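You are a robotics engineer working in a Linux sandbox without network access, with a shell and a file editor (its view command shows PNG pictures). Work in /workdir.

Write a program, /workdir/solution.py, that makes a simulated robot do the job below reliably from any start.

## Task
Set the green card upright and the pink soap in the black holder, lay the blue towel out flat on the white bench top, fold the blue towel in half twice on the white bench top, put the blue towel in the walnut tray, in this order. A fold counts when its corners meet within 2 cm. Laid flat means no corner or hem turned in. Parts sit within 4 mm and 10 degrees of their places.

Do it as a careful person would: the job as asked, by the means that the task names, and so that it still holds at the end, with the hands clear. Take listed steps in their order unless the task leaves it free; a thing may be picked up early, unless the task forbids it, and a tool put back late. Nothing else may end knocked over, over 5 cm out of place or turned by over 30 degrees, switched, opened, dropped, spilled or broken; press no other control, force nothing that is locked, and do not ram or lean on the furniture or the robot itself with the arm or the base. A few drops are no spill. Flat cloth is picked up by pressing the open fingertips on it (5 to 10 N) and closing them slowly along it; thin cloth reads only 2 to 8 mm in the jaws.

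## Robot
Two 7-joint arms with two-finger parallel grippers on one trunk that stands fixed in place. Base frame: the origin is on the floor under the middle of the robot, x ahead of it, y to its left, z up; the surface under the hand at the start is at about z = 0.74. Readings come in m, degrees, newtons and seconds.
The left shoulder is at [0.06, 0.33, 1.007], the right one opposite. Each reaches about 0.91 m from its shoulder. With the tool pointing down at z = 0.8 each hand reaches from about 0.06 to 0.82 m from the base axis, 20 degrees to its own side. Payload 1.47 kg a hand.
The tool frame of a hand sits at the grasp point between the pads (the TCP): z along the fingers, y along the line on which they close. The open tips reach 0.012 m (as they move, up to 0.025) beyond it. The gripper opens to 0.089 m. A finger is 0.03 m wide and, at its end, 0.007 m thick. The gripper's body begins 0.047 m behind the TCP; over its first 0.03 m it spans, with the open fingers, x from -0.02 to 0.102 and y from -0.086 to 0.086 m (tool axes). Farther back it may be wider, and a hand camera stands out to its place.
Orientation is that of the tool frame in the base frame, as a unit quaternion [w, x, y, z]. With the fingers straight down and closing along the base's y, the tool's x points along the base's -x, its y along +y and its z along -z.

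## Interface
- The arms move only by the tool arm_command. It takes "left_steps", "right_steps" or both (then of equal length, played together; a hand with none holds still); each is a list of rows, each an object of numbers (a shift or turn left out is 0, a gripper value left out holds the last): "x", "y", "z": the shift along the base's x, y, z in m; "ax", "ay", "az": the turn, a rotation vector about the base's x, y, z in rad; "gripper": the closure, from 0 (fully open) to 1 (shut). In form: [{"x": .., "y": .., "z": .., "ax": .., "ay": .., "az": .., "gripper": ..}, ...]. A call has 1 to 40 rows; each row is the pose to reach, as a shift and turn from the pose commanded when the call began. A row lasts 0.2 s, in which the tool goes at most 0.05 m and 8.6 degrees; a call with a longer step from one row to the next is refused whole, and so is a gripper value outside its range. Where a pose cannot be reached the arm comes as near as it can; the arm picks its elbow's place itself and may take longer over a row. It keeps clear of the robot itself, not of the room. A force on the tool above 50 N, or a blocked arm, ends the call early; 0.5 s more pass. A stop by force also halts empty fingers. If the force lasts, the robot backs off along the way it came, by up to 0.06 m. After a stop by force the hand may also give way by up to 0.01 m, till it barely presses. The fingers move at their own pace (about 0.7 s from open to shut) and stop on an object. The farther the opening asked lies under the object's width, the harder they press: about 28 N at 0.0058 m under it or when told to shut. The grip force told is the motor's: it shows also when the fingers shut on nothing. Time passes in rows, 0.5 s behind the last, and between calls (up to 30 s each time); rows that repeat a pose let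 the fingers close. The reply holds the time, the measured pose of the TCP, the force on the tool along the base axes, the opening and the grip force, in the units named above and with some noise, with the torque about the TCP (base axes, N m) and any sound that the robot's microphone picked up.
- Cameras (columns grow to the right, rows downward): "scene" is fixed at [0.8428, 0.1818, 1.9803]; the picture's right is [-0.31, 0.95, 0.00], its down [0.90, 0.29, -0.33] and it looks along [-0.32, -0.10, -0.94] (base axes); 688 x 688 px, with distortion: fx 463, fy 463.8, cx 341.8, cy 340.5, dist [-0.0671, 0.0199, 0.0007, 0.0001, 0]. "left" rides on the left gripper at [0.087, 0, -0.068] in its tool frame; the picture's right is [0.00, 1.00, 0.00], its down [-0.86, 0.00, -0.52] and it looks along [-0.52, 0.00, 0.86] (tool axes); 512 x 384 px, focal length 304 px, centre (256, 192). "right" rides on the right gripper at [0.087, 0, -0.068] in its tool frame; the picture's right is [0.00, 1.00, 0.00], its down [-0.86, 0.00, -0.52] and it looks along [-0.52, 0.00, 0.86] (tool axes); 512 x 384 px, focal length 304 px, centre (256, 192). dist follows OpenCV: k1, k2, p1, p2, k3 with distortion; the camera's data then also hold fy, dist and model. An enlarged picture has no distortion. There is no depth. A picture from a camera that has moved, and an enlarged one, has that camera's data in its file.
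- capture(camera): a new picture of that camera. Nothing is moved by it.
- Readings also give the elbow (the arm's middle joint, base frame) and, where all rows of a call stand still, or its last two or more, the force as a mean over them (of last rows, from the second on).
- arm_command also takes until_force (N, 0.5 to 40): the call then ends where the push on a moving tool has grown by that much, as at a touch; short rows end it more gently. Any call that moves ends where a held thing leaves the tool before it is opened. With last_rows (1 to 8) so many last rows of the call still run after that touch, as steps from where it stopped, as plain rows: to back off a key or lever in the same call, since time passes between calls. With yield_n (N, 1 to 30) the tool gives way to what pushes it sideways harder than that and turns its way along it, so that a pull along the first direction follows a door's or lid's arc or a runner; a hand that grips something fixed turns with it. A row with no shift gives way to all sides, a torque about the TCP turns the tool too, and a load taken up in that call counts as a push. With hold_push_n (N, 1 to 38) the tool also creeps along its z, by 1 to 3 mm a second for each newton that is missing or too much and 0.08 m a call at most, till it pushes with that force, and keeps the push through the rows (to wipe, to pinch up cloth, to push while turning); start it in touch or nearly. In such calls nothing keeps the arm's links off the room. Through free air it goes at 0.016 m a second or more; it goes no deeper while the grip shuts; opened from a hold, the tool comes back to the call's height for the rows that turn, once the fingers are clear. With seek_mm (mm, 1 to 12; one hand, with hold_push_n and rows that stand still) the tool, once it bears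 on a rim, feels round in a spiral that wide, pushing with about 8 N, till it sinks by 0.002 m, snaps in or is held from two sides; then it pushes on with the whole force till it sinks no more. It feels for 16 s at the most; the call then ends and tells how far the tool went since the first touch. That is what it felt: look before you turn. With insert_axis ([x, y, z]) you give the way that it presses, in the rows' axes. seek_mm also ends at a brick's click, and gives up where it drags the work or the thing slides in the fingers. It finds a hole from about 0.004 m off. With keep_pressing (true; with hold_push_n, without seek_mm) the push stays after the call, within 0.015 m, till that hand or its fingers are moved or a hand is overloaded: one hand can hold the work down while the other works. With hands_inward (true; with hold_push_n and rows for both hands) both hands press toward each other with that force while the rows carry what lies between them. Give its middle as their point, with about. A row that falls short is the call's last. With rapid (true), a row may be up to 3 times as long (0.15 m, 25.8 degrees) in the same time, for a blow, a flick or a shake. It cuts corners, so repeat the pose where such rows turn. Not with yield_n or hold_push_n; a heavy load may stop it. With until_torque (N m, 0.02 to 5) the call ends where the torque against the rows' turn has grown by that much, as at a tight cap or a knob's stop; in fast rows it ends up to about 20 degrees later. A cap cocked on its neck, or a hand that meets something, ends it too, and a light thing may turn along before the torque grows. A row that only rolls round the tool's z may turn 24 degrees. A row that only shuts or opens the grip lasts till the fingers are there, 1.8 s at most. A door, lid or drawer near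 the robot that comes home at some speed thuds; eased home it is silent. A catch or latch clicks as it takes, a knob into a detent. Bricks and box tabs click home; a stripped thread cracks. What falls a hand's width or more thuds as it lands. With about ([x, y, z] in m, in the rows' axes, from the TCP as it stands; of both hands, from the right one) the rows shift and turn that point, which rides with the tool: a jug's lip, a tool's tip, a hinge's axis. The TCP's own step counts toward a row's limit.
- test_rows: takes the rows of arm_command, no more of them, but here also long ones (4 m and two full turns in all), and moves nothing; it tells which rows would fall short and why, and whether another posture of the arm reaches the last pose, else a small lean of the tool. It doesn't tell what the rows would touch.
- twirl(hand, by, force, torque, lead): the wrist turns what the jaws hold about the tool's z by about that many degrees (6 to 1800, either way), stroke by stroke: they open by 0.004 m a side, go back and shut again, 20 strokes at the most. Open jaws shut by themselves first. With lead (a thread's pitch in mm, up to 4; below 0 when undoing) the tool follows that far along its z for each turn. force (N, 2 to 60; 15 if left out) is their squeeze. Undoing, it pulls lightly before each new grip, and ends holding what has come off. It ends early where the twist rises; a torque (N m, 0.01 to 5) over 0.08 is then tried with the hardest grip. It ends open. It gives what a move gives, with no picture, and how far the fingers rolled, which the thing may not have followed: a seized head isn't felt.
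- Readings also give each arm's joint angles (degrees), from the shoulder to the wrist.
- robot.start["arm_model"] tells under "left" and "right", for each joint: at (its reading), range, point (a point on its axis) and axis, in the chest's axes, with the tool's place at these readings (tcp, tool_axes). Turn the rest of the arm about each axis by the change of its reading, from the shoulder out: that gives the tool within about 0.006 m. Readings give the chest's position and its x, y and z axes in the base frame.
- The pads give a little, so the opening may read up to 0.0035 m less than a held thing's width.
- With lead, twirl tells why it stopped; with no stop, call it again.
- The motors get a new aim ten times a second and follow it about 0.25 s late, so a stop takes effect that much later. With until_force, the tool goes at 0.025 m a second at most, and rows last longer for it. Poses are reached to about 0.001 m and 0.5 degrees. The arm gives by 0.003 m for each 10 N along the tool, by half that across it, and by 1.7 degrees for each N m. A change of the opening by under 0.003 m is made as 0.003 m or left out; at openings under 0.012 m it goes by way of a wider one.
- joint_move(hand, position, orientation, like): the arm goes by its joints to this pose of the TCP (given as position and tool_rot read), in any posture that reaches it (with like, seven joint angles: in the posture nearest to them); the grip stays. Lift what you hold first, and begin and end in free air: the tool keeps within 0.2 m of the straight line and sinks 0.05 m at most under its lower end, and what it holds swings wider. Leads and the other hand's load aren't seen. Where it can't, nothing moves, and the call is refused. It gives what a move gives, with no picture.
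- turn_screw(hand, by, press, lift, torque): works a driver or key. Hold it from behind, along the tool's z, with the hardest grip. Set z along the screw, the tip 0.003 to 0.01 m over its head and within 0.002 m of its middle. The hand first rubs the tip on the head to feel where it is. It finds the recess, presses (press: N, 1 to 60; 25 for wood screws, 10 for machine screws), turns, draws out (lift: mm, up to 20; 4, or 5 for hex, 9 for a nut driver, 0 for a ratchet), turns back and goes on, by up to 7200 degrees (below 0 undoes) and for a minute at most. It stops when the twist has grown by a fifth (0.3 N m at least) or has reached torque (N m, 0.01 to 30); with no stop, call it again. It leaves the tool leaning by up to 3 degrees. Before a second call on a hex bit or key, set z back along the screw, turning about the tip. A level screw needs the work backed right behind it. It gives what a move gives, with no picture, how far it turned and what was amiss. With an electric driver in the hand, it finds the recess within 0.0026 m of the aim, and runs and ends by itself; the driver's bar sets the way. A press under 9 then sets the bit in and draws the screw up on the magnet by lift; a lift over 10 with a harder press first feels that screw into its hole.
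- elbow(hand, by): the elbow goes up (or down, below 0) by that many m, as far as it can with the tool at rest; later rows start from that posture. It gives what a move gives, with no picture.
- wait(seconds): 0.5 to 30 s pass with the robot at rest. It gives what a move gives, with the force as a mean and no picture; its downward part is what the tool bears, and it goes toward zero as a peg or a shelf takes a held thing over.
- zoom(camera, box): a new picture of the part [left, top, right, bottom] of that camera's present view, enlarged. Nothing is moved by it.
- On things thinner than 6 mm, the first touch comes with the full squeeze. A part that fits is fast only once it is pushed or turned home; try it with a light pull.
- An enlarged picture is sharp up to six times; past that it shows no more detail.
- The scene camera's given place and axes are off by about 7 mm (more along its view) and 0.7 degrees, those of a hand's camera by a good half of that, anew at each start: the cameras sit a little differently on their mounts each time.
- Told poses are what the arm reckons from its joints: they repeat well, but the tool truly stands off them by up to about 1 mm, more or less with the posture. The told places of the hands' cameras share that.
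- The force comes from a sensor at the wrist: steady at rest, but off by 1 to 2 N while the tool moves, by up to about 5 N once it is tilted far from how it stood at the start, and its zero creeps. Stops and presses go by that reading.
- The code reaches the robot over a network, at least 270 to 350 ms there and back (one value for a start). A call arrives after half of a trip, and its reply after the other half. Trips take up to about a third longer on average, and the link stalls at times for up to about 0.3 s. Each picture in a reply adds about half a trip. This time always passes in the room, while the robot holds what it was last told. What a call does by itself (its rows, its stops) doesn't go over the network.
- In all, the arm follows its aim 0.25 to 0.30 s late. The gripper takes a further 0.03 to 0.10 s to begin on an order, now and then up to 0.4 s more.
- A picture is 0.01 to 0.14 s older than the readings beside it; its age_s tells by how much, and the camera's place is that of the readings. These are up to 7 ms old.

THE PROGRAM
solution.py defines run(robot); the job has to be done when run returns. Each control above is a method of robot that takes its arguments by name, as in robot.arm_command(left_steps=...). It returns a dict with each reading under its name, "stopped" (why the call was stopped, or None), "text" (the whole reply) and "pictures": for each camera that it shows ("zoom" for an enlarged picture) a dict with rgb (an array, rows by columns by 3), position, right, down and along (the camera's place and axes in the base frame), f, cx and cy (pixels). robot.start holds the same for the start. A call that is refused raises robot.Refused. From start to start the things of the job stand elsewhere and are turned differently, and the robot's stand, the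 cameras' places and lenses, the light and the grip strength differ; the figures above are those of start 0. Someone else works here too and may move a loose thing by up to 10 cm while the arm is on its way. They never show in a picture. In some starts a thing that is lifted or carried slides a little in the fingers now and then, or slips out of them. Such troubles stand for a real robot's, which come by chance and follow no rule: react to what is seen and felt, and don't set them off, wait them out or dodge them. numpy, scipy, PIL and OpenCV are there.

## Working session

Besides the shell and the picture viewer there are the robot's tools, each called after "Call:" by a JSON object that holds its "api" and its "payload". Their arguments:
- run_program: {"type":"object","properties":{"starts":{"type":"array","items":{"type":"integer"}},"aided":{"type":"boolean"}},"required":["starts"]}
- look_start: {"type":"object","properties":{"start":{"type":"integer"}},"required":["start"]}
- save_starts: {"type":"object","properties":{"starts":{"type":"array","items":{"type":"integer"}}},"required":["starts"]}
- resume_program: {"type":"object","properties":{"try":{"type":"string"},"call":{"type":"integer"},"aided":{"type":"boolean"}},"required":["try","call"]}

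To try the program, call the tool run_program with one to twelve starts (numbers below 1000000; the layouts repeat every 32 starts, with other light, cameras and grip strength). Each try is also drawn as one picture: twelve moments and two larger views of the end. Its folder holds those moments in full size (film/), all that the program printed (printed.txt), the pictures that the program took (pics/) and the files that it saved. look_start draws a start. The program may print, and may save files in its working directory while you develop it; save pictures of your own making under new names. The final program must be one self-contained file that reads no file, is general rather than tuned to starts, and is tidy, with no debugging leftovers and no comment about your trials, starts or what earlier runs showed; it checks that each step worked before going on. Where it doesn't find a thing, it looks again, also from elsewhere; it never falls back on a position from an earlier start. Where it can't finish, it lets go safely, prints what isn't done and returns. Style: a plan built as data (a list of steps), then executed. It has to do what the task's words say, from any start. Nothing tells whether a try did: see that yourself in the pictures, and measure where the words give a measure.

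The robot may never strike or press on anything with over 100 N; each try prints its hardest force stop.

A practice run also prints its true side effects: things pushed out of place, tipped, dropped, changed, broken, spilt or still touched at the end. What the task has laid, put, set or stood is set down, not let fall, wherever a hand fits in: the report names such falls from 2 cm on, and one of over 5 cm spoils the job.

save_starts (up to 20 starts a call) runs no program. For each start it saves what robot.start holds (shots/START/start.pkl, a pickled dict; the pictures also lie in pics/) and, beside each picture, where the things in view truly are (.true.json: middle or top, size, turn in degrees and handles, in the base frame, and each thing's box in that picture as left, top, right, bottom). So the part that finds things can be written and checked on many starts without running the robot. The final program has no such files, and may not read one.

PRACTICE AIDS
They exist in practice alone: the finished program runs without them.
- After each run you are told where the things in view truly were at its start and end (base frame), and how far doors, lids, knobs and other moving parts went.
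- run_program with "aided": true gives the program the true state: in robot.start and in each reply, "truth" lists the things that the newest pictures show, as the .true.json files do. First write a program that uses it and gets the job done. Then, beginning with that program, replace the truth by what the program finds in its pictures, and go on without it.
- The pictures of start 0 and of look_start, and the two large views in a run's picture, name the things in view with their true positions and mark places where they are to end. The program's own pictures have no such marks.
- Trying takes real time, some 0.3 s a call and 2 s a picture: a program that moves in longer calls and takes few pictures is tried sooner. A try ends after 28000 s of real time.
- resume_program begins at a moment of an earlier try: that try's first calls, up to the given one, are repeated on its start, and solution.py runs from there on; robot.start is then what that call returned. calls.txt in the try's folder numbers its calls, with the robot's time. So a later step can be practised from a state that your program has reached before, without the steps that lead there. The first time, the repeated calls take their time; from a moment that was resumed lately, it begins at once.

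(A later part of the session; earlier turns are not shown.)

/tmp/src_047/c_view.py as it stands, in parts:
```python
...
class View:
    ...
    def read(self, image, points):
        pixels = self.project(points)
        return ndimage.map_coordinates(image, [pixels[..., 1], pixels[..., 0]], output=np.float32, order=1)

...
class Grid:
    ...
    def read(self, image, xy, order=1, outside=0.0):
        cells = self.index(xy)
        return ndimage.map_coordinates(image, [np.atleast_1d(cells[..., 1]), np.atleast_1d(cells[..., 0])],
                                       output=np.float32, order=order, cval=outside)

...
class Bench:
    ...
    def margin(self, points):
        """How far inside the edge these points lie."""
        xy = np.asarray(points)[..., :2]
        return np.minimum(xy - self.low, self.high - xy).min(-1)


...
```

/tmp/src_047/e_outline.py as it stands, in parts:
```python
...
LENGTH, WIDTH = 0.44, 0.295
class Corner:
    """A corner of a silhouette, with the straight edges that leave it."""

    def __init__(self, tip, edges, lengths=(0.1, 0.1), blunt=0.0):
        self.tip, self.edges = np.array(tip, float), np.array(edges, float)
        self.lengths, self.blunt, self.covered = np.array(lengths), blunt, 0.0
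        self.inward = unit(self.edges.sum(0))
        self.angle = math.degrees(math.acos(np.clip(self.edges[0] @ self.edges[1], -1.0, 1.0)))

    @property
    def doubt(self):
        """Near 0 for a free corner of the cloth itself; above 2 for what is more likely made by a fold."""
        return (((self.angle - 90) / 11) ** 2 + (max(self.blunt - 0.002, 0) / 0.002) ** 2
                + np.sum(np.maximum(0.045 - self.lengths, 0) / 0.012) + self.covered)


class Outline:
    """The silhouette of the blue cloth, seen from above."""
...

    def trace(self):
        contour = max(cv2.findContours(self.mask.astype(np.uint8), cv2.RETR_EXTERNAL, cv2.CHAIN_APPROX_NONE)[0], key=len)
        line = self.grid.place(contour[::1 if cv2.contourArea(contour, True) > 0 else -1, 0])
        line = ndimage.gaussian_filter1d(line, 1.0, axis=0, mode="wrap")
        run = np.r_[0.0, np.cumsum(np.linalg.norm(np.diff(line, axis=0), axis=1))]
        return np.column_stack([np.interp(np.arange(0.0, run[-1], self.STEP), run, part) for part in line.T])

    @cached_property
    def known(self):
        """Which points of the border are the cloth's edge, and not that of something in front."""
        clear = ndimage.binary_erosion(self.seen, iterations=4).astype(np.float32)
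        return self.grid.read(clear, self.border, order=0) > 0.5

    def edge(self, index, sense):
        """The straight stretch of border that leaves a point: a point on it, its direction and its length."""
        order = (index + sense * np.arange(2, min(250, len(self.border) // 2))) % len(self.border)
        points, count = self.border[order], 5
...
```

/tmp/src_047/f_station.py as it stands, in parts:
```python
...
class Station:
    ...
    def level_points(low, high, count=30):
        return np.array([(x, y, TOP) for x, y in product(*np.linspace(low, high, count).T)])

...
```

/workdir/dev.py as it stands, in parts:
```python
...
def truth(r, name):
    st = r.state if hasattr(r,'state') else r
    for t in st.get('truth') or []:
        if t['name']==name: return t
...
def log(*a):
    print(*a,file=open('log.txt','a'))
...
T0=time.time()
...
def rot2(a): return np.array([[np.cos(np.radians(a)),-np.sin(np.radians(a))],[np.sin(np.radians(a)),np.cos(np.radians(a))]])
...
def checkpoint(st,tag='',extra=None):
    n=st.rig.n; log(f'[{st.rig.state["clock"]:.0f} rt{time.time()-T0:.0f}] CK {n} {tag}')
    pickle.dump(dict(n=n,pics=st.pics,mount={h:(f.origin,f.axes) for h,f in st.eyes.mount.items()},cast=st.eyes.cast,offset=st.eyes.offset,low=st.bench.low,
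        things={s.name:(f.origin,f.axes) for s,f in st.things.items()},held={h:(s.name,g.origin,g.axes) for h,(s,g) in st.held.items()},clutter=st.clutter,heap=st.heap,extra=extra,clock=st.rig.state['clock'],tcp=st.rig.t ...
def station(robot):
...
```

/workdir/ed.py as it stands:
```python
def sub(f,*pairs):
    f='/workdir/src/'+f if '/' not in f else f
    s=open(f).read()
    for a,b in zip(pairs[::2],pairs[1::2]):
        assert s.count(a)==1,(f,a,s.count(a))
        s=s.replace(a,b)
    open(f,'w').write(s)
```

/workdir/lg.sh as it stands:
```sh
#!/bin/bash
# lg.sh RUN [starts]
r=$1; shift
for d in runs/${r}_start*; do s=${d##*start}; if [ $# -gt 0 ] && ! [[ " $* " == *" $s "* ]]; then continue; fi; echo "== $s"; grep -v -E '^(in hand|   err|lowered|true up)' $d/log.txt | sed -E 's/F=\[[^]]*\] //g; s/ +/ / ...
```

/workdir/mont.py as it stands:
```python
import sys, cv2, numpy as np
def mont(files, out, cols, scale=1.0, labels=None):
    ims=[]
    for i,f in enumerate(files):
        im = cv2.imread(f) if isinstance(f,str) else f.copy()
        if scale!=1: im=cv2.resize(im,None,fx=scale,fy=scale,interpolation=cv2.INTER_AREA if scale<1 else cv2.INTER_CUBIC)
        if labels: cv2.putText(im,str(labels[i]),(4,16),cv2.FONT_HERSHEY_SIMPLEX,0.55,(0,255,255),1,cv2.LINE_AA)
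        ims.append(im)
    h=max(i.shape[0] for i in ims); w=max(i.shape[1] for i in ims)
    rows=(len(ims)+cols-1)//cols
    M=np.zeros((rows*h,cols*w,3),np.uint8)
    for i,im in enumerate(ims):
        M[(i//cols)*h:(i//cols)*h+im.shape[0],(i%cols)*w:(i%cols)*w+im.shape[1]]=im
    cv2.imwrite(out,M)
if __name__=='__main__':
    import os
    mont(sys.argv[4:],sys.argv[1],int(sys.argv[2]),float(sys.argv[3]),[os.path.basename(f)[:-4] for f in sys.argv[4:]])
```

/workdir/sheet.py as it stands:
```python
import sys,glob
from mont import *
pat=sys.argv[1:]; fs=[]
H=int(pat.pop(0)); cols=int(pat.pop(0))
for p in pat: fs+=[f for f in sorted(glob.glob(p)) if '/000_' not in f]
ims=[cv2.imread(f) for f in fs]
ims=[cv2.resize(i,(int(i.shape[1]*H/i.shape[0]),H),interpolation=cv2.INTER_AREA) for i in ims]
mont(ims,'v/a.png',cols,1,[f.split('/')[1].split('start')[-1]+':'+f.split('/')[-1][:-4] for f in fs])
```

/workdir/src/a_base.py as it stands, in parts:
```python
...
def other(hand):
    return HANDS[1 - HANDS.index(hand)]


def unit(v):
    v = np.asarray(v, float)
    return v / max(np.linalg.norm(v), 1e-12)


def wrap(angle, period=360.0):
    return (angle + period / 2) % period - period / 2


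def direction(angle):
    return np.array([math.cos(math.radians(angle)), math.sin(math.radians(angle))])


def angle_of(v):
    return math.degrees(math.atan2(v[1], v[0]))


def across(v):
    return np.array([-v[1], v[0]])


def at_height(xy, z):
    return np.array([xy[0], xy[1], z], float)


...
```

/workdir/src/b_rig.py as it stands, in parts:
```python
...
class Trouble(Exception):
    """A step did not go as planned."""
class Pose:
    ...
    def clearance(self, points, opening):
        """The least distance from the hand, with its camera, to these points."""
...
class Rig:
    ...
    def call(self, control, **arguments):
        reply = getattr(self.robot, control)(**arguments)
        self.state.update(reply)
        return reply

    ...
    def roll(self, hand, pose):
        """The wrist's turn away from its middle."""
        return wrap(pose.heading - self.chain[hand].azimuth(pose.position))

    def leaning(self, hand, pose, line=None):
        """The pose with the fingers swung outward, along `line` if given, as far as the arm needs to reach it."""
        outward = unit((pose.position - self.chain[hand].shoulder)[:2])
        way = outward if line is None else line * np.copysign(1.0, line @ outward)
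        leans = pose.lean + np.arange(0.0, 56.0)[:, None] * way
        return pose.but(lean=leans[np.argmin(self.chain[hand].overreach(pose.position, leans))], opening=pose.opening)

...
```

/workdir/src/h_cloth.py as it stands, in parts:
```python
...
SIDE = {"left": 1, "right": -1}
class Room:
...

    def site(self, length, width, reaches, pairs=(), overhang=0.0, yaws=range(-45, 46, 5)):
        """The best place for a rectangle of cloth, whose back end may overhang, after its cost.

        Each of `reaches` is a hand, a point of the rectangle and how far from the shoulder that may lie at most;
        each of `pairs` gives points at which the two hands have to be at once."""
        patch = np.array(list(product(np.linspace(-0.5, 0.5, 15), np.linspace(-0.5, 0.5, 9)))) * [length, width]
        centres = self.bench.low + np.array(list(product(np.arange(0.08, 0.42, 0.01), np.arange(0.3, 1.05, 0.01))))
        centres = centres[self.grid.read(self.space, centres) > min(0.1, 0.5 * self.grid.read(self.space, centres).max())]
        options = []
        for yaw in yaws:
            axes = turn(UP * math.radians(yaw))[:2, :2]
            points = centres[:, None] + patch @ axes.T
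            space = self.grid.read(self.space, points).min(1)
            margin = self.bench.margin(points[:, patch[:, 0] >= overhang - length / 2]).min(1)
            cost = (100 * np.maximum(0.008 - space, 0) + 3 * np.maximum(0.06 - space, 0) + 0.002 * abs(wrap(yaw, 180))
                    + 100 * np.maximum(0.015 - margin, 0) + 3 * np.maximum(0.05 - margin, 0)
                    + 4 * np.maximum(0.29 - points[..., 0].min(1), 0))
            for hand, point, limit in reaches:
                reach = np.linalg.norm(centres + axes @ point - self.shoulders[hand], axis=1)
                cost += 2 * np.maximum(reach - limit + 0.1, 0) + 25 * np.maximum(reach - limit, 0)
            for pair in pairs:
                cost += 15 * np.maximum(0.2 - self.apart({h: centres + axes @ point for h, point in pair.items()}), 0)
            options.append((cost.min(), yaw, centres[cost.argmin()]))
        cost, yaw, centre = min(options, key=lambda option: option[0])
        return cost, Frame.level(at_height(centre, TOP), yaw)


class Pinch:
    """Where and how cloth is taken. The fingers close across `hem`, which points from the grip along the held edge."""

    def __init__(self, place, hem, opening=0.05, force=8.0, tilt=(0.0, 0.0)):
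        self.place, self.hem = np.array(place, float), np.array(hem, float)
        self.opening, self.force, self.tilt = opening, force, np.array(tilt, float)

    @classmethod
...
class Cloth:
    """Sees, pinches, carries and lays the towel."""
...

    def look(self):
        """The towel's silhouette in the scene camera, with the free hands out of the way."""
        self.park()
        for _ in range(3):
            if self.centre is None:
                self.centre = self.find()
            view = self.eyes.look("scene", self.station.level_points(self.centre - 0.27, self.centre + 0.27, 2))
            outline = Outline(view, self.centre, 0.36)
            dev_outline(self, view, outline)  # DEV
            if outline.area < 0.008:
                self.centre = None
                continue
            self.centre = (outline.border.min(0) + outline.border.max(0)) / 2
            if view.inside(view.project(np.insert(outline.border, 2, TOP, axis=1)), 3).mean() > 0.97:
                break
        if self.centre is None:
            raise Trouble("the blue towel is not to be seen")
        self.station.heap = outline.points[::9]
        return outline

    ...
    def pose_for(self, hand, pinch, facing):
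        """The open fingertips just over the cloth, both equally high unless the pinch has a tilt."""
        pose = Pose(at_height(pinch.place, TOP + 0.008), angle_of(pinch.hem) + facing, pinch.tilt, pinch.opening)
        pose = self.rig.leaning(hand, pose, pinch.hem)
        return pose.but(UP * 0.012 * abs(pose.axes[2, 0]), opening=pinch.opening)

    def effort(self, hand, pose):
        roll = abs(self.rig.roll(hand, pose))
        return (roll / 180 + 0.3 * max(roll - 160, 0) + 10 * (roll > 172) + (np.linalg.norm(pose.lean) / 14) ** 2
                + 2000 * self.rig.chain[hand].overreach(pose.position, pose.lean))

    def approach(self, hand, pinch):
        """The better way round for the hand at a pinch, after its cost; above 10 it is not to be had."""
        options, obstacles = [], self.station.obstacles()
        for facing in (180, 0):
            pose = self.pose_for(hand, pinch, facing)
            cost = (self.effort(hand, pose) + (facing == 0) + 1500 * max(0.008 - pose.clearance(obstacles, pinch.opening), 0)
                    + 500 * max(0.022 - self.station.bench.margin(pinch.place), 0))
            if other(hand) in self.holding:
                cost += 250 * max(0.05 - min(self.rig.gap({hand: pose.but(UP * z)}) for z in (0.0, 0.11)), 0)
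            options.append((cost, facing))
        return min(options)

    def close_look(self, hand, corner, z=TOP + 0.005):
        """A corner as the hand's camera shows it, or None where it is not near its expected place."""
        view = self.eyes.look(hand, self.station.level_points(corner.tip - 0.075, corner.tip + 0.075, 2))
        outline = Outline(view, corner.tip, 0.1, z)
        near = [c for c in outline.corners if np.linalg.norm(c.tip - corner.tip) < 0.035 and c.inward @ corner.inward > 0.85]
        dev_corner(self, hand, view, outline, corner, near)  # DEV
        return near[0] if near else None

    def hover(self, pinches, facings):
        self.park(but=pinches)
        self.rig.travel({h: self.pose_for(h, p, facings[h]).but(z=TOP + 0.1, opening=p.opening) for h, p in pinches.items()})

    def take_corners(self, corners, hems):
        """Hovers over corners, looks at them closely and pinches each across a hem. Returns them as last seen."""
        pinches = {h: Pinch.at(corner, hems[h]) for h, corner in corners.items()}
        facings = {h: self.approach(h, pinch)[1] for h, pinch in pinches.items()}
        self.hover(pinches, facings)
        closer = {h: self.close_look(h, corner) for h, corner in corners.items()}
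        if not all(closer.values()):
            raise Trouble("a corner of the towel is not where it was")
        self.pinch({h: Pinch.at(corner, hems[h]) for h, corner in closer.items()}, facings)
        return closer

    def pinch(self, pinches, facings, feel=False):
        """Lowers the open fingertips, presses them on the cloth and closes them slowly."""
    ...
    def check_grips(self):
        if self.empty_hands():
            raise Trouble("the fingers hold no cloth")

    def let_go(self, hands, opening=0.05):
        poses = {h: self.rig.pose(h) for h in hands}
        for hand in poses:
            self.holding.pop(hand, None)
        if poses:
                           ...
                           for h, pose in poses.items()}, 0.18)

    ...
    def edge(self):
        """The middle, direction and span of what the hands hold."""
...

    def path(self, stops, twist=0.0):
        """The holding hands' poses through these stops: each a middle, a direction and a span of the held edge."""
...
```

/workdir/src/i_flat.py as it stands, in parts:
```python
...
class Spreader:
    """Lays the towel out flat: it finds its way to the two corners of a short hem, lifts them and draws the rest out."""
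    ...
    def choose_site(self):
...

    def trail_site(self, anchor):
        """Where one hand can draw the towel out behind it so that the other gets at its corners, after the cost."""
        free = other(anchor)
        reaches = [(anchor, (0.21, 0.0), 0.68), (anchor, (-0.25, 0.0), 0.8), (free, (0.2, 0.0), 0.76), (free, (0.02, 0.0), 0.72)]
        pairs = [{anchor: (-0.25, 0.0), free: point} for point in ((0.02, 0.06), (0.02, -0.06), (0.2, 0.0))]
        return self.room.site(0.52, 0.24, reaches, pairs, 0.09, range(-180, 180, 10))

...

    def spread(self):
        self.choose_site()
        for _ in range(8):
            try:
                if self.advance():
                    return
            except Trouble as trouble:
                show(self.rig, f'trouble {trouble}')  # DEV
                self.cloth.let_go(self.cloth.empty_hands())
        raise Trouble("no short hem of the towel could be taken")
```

```bash
cd /workdir; cat > e1.py <<'EOF'
from ed import sub
sub('h_cloth.py','overhang=0.0, yaws=range(-45, 46, 5)):','overhang=0.0, yaws=range(-45, 46, 5), taper=1.0):',
'''        centres = self.bench.low + np.array''','''        patch[:, 1] *= np.minimum(taper + 1.4 * (patch[:, 0] / length + 0.5), 1.0)
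        centres = self.bench.low + np.array''',
'''100 * np.maximum(0.008 - space, 0) + 3''','''100 * np.maximum(0.008 - space, 0) + 400 * np.maximum(-0.01 - space, 0) + 3''',
'''np.maximum(0.06 - space, 0) + 0.002 * abs(wrap(yaw, 180))
                    + 100 * np.maximum(0.015 - margin, 0) + 3 * np.maximum(0.05 - margin, 0)
                    + 4 *''','''np.maximum(0.06 - space, 0)
                    + 100 * np.maximum(0.015 - margin, 0) + 3 * np.maximum(0.05 - margin, 0)
                    + 0.002 * abs(wrap(yaw, 180)) + 4 *''',
'whose back end may overhang, after its cost.','whose back end may overhang and taper, after its cost.',
'''    def approach(self, hand, pinch):
        """The better way round for the hand at a pinch, after its cost; above 10 it is not to be had."""
        options, obstacles = [], self.station.obstacles()
        for facing in (180, 0):
            pose = self.pose_for(hand, pinch, facing)
            cost = (self.effort(hand, pose) + (facing == 0) + 1500 * max(0.008 - pose.clearance(obstacles, pinch.opening), 0)
                    + 500 * max(0.022 - self.station.bench.margin(pinch.place), 0))
''','''    def approach(self, hand, pinch):
        """The better way round for the hand at a pinch, after its cost; above 10 it is not to be had."""
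        options, obstacles = [], self.station.obstacles()
        for facing in (180, 0):
            pose = self.pose_for(hand, pinch, facing)
            cost = (self.effort(hand, pose) + (facing == 0) + 1500 * max(0.008 - pose.clearance(obstacles, pinch.opening), 0)
                    + 500 * max(0.022 - self.station.bench.margin(pinch.place), 0))
''',
'''    def close_look(self, hand, corner, z=TOP + 0.005):
        """A corner as the hand's camera shows it, or None where it is not near its expected place."""
        view = self.eyes.look(hand, self.station.level_points(corner.tip - 0.075, corner.tip + 0.075, 2))
        outline = Outline(view, corner.tip, 0.1, z)
        near = [c for c in outline.corners if np.linalg.norm(c.tip - corner.tip) < 0.035 and c.inward @ corner.inward > 0.85]
''','''    def close_look(self, hand, corner, z=TOP + 0.005, within=0.035):
        """A corner as the hand's camera shows it, or None where it is not near its expected place."""
        view = self.eyes.look(hand, self.station.level_points(corner.tip - within - 0.04, corner.tip + within + 0.04, 2))
        outline = Outline(view, corner.tip, within + 0.065, z)
        near = [c for c in outline.corners if np.linalg.norm(c.tip - corner.tip) < within and c.inward @ corner.inward > 0.85]
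''',
'''    def look(self):
        """The towel's silhouette''','''    def look(self, z=TOP + 0.005):
        """The towel's silhouette''','outline = Outline(view, self.centre, 0.36)','outline = Outline(view, self.centre, 0.36, z)',
'''opening=0.05, force=8.0, tilt=(0.0, 0.0)):
        self.place, self.hem = np.array(place, float), np.array(hem, float)
        self.opening, self.force, self.tilt = opening, force, np.array(tilt, float)
''','''opening=0.05, force=8.0, tilt=(0.0, 0.0), height=0.008):
        self.place, self.hem = np.array(place, float), np.array(hem, float)
        self.opening, self.force, self.tilt, self.height = opening, force, np.array(tilt, float), height
''','at_height(pinch.place, TOP + 0.008)','at_height(pinch.place, TOP + pinch.height)')
sub('i_flat.py','pairs, 0.09, range(-180, 180, 10))','pairs, 0.09, range(-180, 180, 10), taper=0.4)',
'''    def spread(self):
''','''    def lies_flat(self):
        outline = self.cloth.look()
        tips = np.array([corner.tip for corner in outline.sheet(self.site.yaw)])
        spans = np.linalg.norm(tips[[0, 1, 2, 3, 0, 1]] - tips[[1, 2, 3, 0, 2, 3]], axis=1)
        full = np.array([WIDTH, LENGTH] * 2 + [math.hypot(WIDTH, LENGTH)] * 2)
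        scale = np.clip(np.median(spans / full), 0.985, 1.015)
        filled = outline.area / cv2.contourArea(tips.astype(np.float32))
        log('  flat?', ((spans / scale - full) * 1000).round(), round(scale, 3), round(filled, 3))  # DEV
        return np.all(np.abs(spans / scale - full) < 0.013) and 0.96 < filled < 1.03

    def spread(self):
''')
sub('e_outline.py','''    @cached_property
    def corners(self):''','''    def sheet(self, yaw):
        """The silhouette's four extreme corners, near left, near right, far right and far left as seen along `yaw`."""
        way = direction(yaw + wrap(cv2.minAreaRect(self.border.astype(np.float32))[2] - yaw, 90))
        tips = [self.border[np.argmax(self.border @ (x * way + y * across(way)))] for x, y in ((-1, 1), (-1, -1), (1, -1), (1, 1))]
        return [Corner(tip, (unit(tips[i - 3] - tip), unit(tips[i - 1] - tip))) for i, tip in enumerate(tips)]

    @cached_property
    def corners(self):''',
'''    @property
    def doubt(self):''','''    def moved(self, shift):
        return Corner(self.tip + shift, self.edges)

    @property
    def doubt(self):''')
EOF
python3 e1.py
cat > src/j_fold.py <<'EOF'


# ---------------------------------------------------------------- folding the towel and putting it away

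class Folder:
    """Folds the near end of the flat towel onto the far end, then its right side onto its left."""

    PINCH_DRAG = 0.023
    SPRING = (0.044, 0.048)
    SKEW = 0.008

    def __init__(self, cloth):
        self.cloth, self.rig, self.station = cloth, cloth.rig, cloth.station
        self.yaw = 0.0

    def sheet(self, z):
        corners = self.cloth.look(z).sheet(self.yaw)
        self.yaw = angle_of(corners[2].tip + corners[3].tip - corners[0].tip - corners[1].tip)
        return corners

    def arch(self, starts, ends, shares, tilt=(0.0, 0.0)):
        """Poses on the arches along which the hands turn cloth over; their tilt fades on the way."""
        paths = {h: [] for h in starts}
        for (hand, start), share in product(starts.items(), shares):
            way = ends[hand] - start.position
            position = (start.position + way * (share + (1 - math.cos(math.pi * share)) / 2) / 2
                        + UP * 0.35 * np.linalg.norm(way) * math.sin(math.pi * share))
            paths[hand].append(self.rig.leaning(hand, start.but(position=position, lean=np.multiply(tilt, 1 - share))))
        return paths

    def turn_over(self, bases, aim, z, tilt=(0.0, 0.0)):
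        """Carries the held edge over to two corners, looks at them on the way and lets go where `aim` says."""
        starts = {h: self.rig.pose(h) for h in HANDS}
        self.rig.go(self.arch(starts, aim(bases), np.linspace(0.1, 0.7, 6), tilt), 0.16)
        self.cloth.check_grips()
        seen = {h: self.cloth.close_look(h, corner, z, 0.05) for h, corner in bases.items()}
        if not any(seen.values()):
            raise Trouble("the towel's corners are not where they were")
        bases = {h: seen[h] or bases[h].moved(seen[other(h)].tip - bases[other(h)].tip) for h in HANDS}
        self.rig.go(self.arch(starts, aim(bases), (0.8, 0.9, 1.0), tilt), 0.1)
        self.cloth.check_grips()
        dev_fold(self, 'down')  # DEV
        self.cloth.let_go(HANDS)

    def first_fold(self):
        near_left, near_right, far_right, far_left = self.sheet(TOP + 0.005)
        hem, way = unit(near_right.tip - near_left.tip), direction(self.yaw)
        self.cloth.take_corners({"left": near_left, "right": near_right}, {"left": hem, "right": -hem})
        middle, _, span = self.cloth.edge()
        crease = [(near.tip + far.tip) / 2 for near, far in ((near_left, far_left), (near_right, far_right))]
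        pull = max(0.0, min(max(far_left.tip[0], far_right.tip[0]) - self.PINCH_DRAG - 0.6,
                            self.station.bench.margin(crease).min() - self.PINCH_DRAG - 0.06,
                            min(self.rig.position(h)[0] for h in HANDS) - 0.21))
        self.rig.go({h: [self.rig.pose(h).but(at_height(-way * pull * share, 0.0), z=TOP + 0.025) for share in (0.1, 1.0)]
                     for h in HANDS}, 0.15)

        def aim(bases):
            side = unit(bases["left"].tip - bases["right"].tip)
            centre = (bases["left"].tip + bases["right"].tip) / 2 + self.SPRING[0] * across(side) + self.SKEW * side
            side = direction(angle_of(side) + math.degrees(self.SKEW / 0.2))
            return {h: at_height(centre + SIDE[h] * span / 2 * side, TOP + 0.017) for h in HANDS}

        shift = -way * (pull + self.PINCH_DRAG)
        self.turn_over({"left": far_left.moved(shift), "right": far_right.moved(shift)}, aim, TOP + 0.005)
        self.cloth.centre = self.cloth.centre + shift + way * LENGTH / 4

    def side_pinches(self, near, far):
        """The two grips on the right side of the once folded towel."""
        hem = unit(near.tip - far.tip)
        inward = across(-hem)
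        return [Pinch(corner.tip + along * way + 0.017 * inward, way, tilt=14 * inward, height=0.017)
                for corner, along, way in ((near, 0.028, -hem), (far, 0.022, hem))]

    def second_fold(self):
        near_left, near_right, far_right, far_left = self.sheet(TOP + 0.01)
        way = across(direction(self.yaw))
        options = []
        for hands in (HANDS, HANDS[::-1]):
            pinches = dict(zip(hands, self.side_pinches(near_right, far_right)))
            costs, facings = zip(*(self.cloth.approach(h, pinch) for h, pinch in pinches.items()))
            starts = {h: self.cloth.pose_for(h, pinches[h], facing) for h, facing in zip(hands, facings)}
            paths = self.arch(starts, {h: start.position + at_height(0.21 * way, 0.02) for h, start in starts.items()},
                              (0.0, 0.5, 1.0), 14 * way)
            gap = min(self.rig.gap(dict(zip(hands, poses))) for poses in zip(*paths.values()))
            cost = sum(costs) + sum(self.cloth.effort(h, path[-1]) for h, path in paths.items()) + 200 * max(0.04 - gap, 0)
            log('  second fold', hands, np.round(costs, 1), facings, round(gap, 3), round(cost, 1))  # DEV
            options.append((cost, hands, dict(zip(hands, facings)), pinches))
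        _, (near, far), facings, pinches = min(options, key=lambda option: option[0])
        self.cloth.hover(pinches, facings)
        closer = [self.cloth.close_look(h, corner, TOP + 0.008) for h, corner in ((near, near_right), (far, far_right))]
        if not closer[1]:
            raise Trouble("a corner of the towel is not where it was")
        closer[0] = closer[0] or near_right.moved(closer[1].tip - far_right.tip)
        self.cloth.pinch(dict(zip((near, far), self.side_pinches(*closer))), facings)
        span = self.cloth.edge()[2]

        def aim(bases):
            hem = unit(bases[near].tip - bases[far].tip)
            place = bases[far].tip + 0.022 * hem + self.SPRING[1] * across(hem)
            return {far: at_height(place, TOP + 0.035), near: at_height(place + span * hem, TOP + 0.035)}

        shift = -way * self.PINCH_DRAG
        self.turn_over({near: near_left.moved(shift), far: far_left.moved(shift)}, aim, TOP + 0.01, 14 * way)
        self.cloth.centre = self.cloth.centre + shift + way * WIDTH / 4
EOF
cat >> dev.py <<'EOF'
def dev_fold(F,tag):
    if tag=='down': F.rig.call('capture',camera='left')
    t=truth(F.rig,'blue towel')
    if not t or 'own_corners' not in t: return
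    C=np.array(t['own_corners']); R=rot2(F.yaw); Z=((C[:,2]-TOP)*1000).round().astype(int).tolist(); C=C[:,:2]
    if spread(C)>0.15:
        out=[]
        for a,b in((0,3),(1,2)):
            lo,hi=(a,b) if Z[a]<Z[b] else (b,a); out.append((((C[lo]@R)[1]),((C[hi]-C[lo])@R*1000).round().astype(int).tolist()))
        log(f'[{F.rig.state["clock"]:.0f} rt{time.time()-T0:.0f}]',tag,'top-base L,R',[o[1] for o in sorted(out,reverse=True)],'z',Z,'open',t['lies_open'])
    else:
        o=np.argsort(Z); log(f'[{F.rig.state["clock"]:.0f} rt{time.time()-T0:.0f}]',tag,'layers',((C[o]-C[o[0]])@R*1000).round().astype(int).tolist(),'z',sorted(Z),'#',o.tolist(),'SPREAD %.1f'%(spread(C)*1000),'open',t['lies_open'],'top',t['top_z'])
def dev_sheet(F,z,tag):
    K=F.sheet(z); T=np.array([k.tip for k in K]); log('  sides',(np.linalg.norm(T-np.roll(T,-1,0),axis=1)*1000).round(),'yaw %.0f'%F.yaw,T.mean(0).round(3)); dev_fold(F,tag)
EOF
cat > solution.py <<'EOF'
exec(open('/workdir/dev.py').read())
def run(robot):
    try:
        st,fresh=station(robot); c=Cloth(st); S=Spreader(c); S.choose_site(); log(S.lies_flat()); F=Folder(c); F.yaw=S.site.yaw
        F.first_fold(); dev_sheet(F,TOP+0.01,'FOLD1'); checkpoint(st,'fold1')
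        F.second_fold(); dev_sheet(F,TOP+0.02,'FOLD2'); checkpoint(st,'fold2')
    except Exception: log(traceback.format_exc())
EOF
python3 -c "exec(open('dev.py').read())"
```

```text
(no output)
```

Call:
{"api": "resume_program", "payload": {"try": "048_start57", "call": 92, "aided": true}}

```text
start 57: the program ran to its end; ended at 250 s after 19 calls; force stops 0; side effects: none; picture: runs/051_start57/film.png
truly, at the start (base frame, m): black holder middle [0.454, 0.364, 0.755], turned 7.0 degrees; green card middle [0.608, 0.286, 0.783], turned -75.0 degrees; pink soap middle [0.418, 0.2, 0.749], turned -164.0 degrees; blue towel middle [0.457, 0.03, 0.761], its own corners [[0.387, 0.034, 0.743], [0.47, -0.077, 0.743], [0.591, 0.126, 0.743], [0.344, 0.035, 0.766]], 28% lying open; white bench top top [0.629, 0.0, 0.74], turned -90.0 degrees; tray top [0.563, -0.332, 0.745], turned -75.0 degrees; cream card middle [0.648, 0.297, 0.783], turned -75.0 degrees; oak card rack middle [0.649, 0.297, 0.751], turned -75.0 degrees; red card middle [0.689, 0.309, 0.783], turned -75.0 degrees; walnut tray middle [0.563, -0.332, 0.752], turned -75.0 degrees
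truly, at the end (base frame, m): black holder middle [0.454, 0.364, 0.755], turned 7.0 degrees; green card middle [0.45, 0.398, 0.791], turned 7.0 degrees; pink soap middle [0.456, 0.346, 0.765], turned -173.0 degrees; blue towel middle [0.509, 0.023, 0.746], its own corners [[0.61, 0.175, 0.752], [0.619, -0.116, 0.753], [0.617, -0.129, 0.744], [0.62, 0.166, 0.743]], 52% lying open; white bench top top [0.629, 0.0, 0.74], turned -90.0 degrees; tray top [0.563, -0.332, 0.745], turned -75.0 degrees; walnut tray middle [0.563, -0.332, 0.752], turned -75.0 degrees
```

```bash
cd /workdir; ./lg.sh 051; python3 sheet.py 300 5 'runs/051*/pics/*.png'
```

```text
== 57
resumed /workdir/runs/048_start57/ck_92.pkl
 flat site 0.03 [0.57 0.02] 0
[212 rt6] look 94 area 0.99 open 0.99 | 0.0 #2 d2 | 0.0 #1 d7 | 0.2 #0 d6 | 0.3 #3 d2
 flat? [ 2. -3. -6. 6. 1. -1.] 0.986 1.025
True
[212 rt8] look 95 area 0.99 open 0.99 | 0.0 #1 d7 | 0.0 #2 d2 | 0.2 #0 d5 | 0.2 #3 d2
 close 97 left doubt 0.1 moved [-4. 7.] #0 d0.5
 close 98 right doubt 0.0 moved [-6. 2.] #1 d1.2
[225.0 rt32] pinched lean [0, 0] l: p=[0.348 0.153 0.743] o=0.0055 r: p=[ 0.347 -0.105 0.743] o=0.0055
 close 103 left doubt 0.1 moved [13. 11.] #3 d2.9
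 close 104 right doubt 0.0 moved [15. -4.] #2 d1.2
[237 rt84] down top-base L,R [[-49, 7], [-40, 9]] z [18, 19, 5, 3] open 0.52
[248 rt103] look 110 area 0.51 open 0.52 | 0.4 #2 d216 | 3.2 #2 d5 | 3.2 #0 d212
 sides [296. 215. 300. 210.] yaw 1 [0.508 0.018]
[248 rt103] FOLD1 top-base L,R [[-10, 9], [2, 13]] z [12, 13, 4, 3] open 0.52
[248 rt103] CK 110 fold1
[248 rt104] look 111 area 0.51 open 0.52 | 0.1 #0 d211 | 0.2 #2 d217
 second fold ('left', 'right') [1.7 1.1] (180, 180) -0.055 22.9
 second fold ('right', 'left') [1.8 2. ] (180, 180) -0.038 20.3
Traceback (most recent call last):
 File "solution.py", line 6, in run
 F.second_fold(); dev_sheet(F,TOP+0.02,'FOLD2'); checkpoint(st,'fold2')
 ~~~~~~~~~~~~~^^
 File "/workdir/src/j_fold.py", line 89, in second_fold
 self.cloth.hover(pinches, facings)
 ~~~~~~~~~~~~~~~~^^^^^^^^^^^^^^^^^^
 File "/workdir/src/h_cloth.py", line 147, in hover
 self.rig.travel({h: self.pose_for(h, p, facings[h]).but(z=TOP + 0.1, opening=p.opening) for h, p in pinches.items()})
 ~~~~~~~~~~~~~~~^^^^^^^^^^^^^^^^^^^^^^^^^^^^^^^^^^^^^^^^^^^^^^^^^^^^^^^^^^^^^^^^^^^^^^^^^^^^^^^^^^^^^^^^^^^^^^^^^^^^^^
 File "/workdir/src/b_rig.py", line 209, in travel
 self.go({h: self.route(h, goal, height) for h, goal in goals.items()})
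 ~~~~~~~^^^^^^^^^^^^^^^^^^^^^^^^^^^^^^^^^^^^^^^^^^^^^^^^^^^^^^^^^^^^^^^
 File "/workdir/src/b_rig.py", line 198, in go
 raise Trouble(stopped or "an arm fell short")
<run_path>.Trouble: the hands would meet
```

View /workdir/v/a.png

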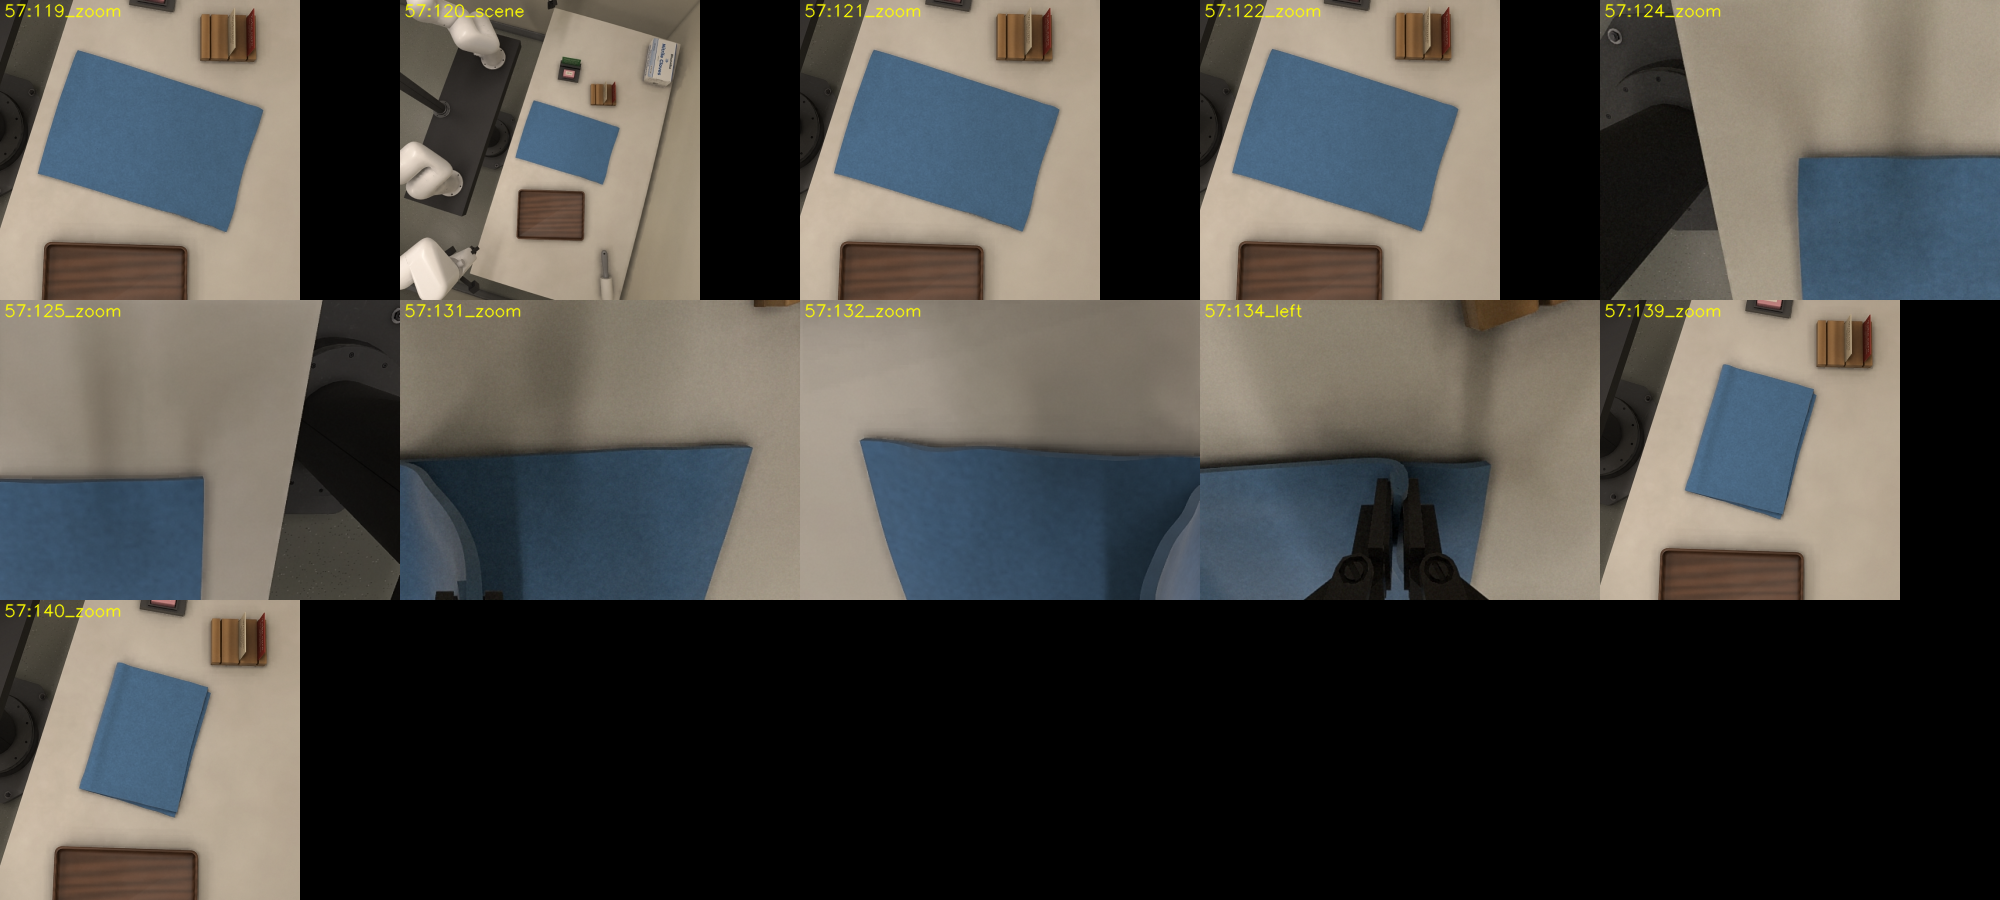

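```bash
cd /workdir; ls; wc -l src/*.py; cat solution.py; cat /tmp/harness_flat.py
```

```text
dev.py
e1.py
ed.py
lay.py
lg.sh
mont.py
pics
runs
sheet.py
shots
solution.py
src
start0
t1.py
t10.py
t11.py
t12.py
t13.py
t14.py
t15.py
t2.py
t3.py
t4.py
t5.py
t6.py
t7.py
t8.py
t9.py
v
variant
  155 src/a_base.py
  222 src/b_rig.py
  205 src/c_view.py
  208 src/d_shape.py
   98 src/e_outline.py
  174 src/f_station.py
  194 src/g_parts.py
  239 src/h_cloth.py
  171 src/i_flat.py
  104 src/j_fold.py
 1770 total
exec(open('/workdir/dev.py').read())
def run(robot):
    try:
        st,fresh=station(robot); c=Cloth(st); S=Spreader(c); S.choose_site(); log(S.lies_flat()); F=Folder(c); F.yaw=S.site.yaw
        F.first_fold(); dev_sheet(F,TOP+0.01,'FOLD1'); checkpoint(st,'fold1')
        F.second_fold(); dev_sheet(F,TOP+0.02,'FOLD2'); checkpoint(st,'fold2')
    except Exception: log(traceback.format_exc())
exec(open('/workdir/dev.py').read())
def run(robot):
    try:
        st,fresh=station(robot)
        if fresh:
          st.prepare(); F=Fitter(st)
          for part in (CARD_PART,SOAP_PART):
            for k in range(3):
              try: F.place(part)
              except Trouble as e:
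                log('TROUBLE',e); st.held.clear(); st.rig.grip({h:0.07 for h in HANDS}); st.things.pop(part.shape,None); continue
              ok=F.seated(part)
              if ok: break
          holder=st.things[HOLDER]; st.survey(); st.align(st.things[HOLDER],holder); checkpoint(st,'parts done')
        c=Cloth(st); S=Spreader(c)
        for k in range(3):
            try: S.spread()
            except Trouble as e:
                show(st.rig,'TROUBLE '+str(e)); c.put_down(); continue
            c.look(); tc(st.rig); checkpoint(st,'spread')
            if truth(st.rig,'blue towel')['lies_open']>0.985: break
    except Exception: log(traceback.format_exc())
```

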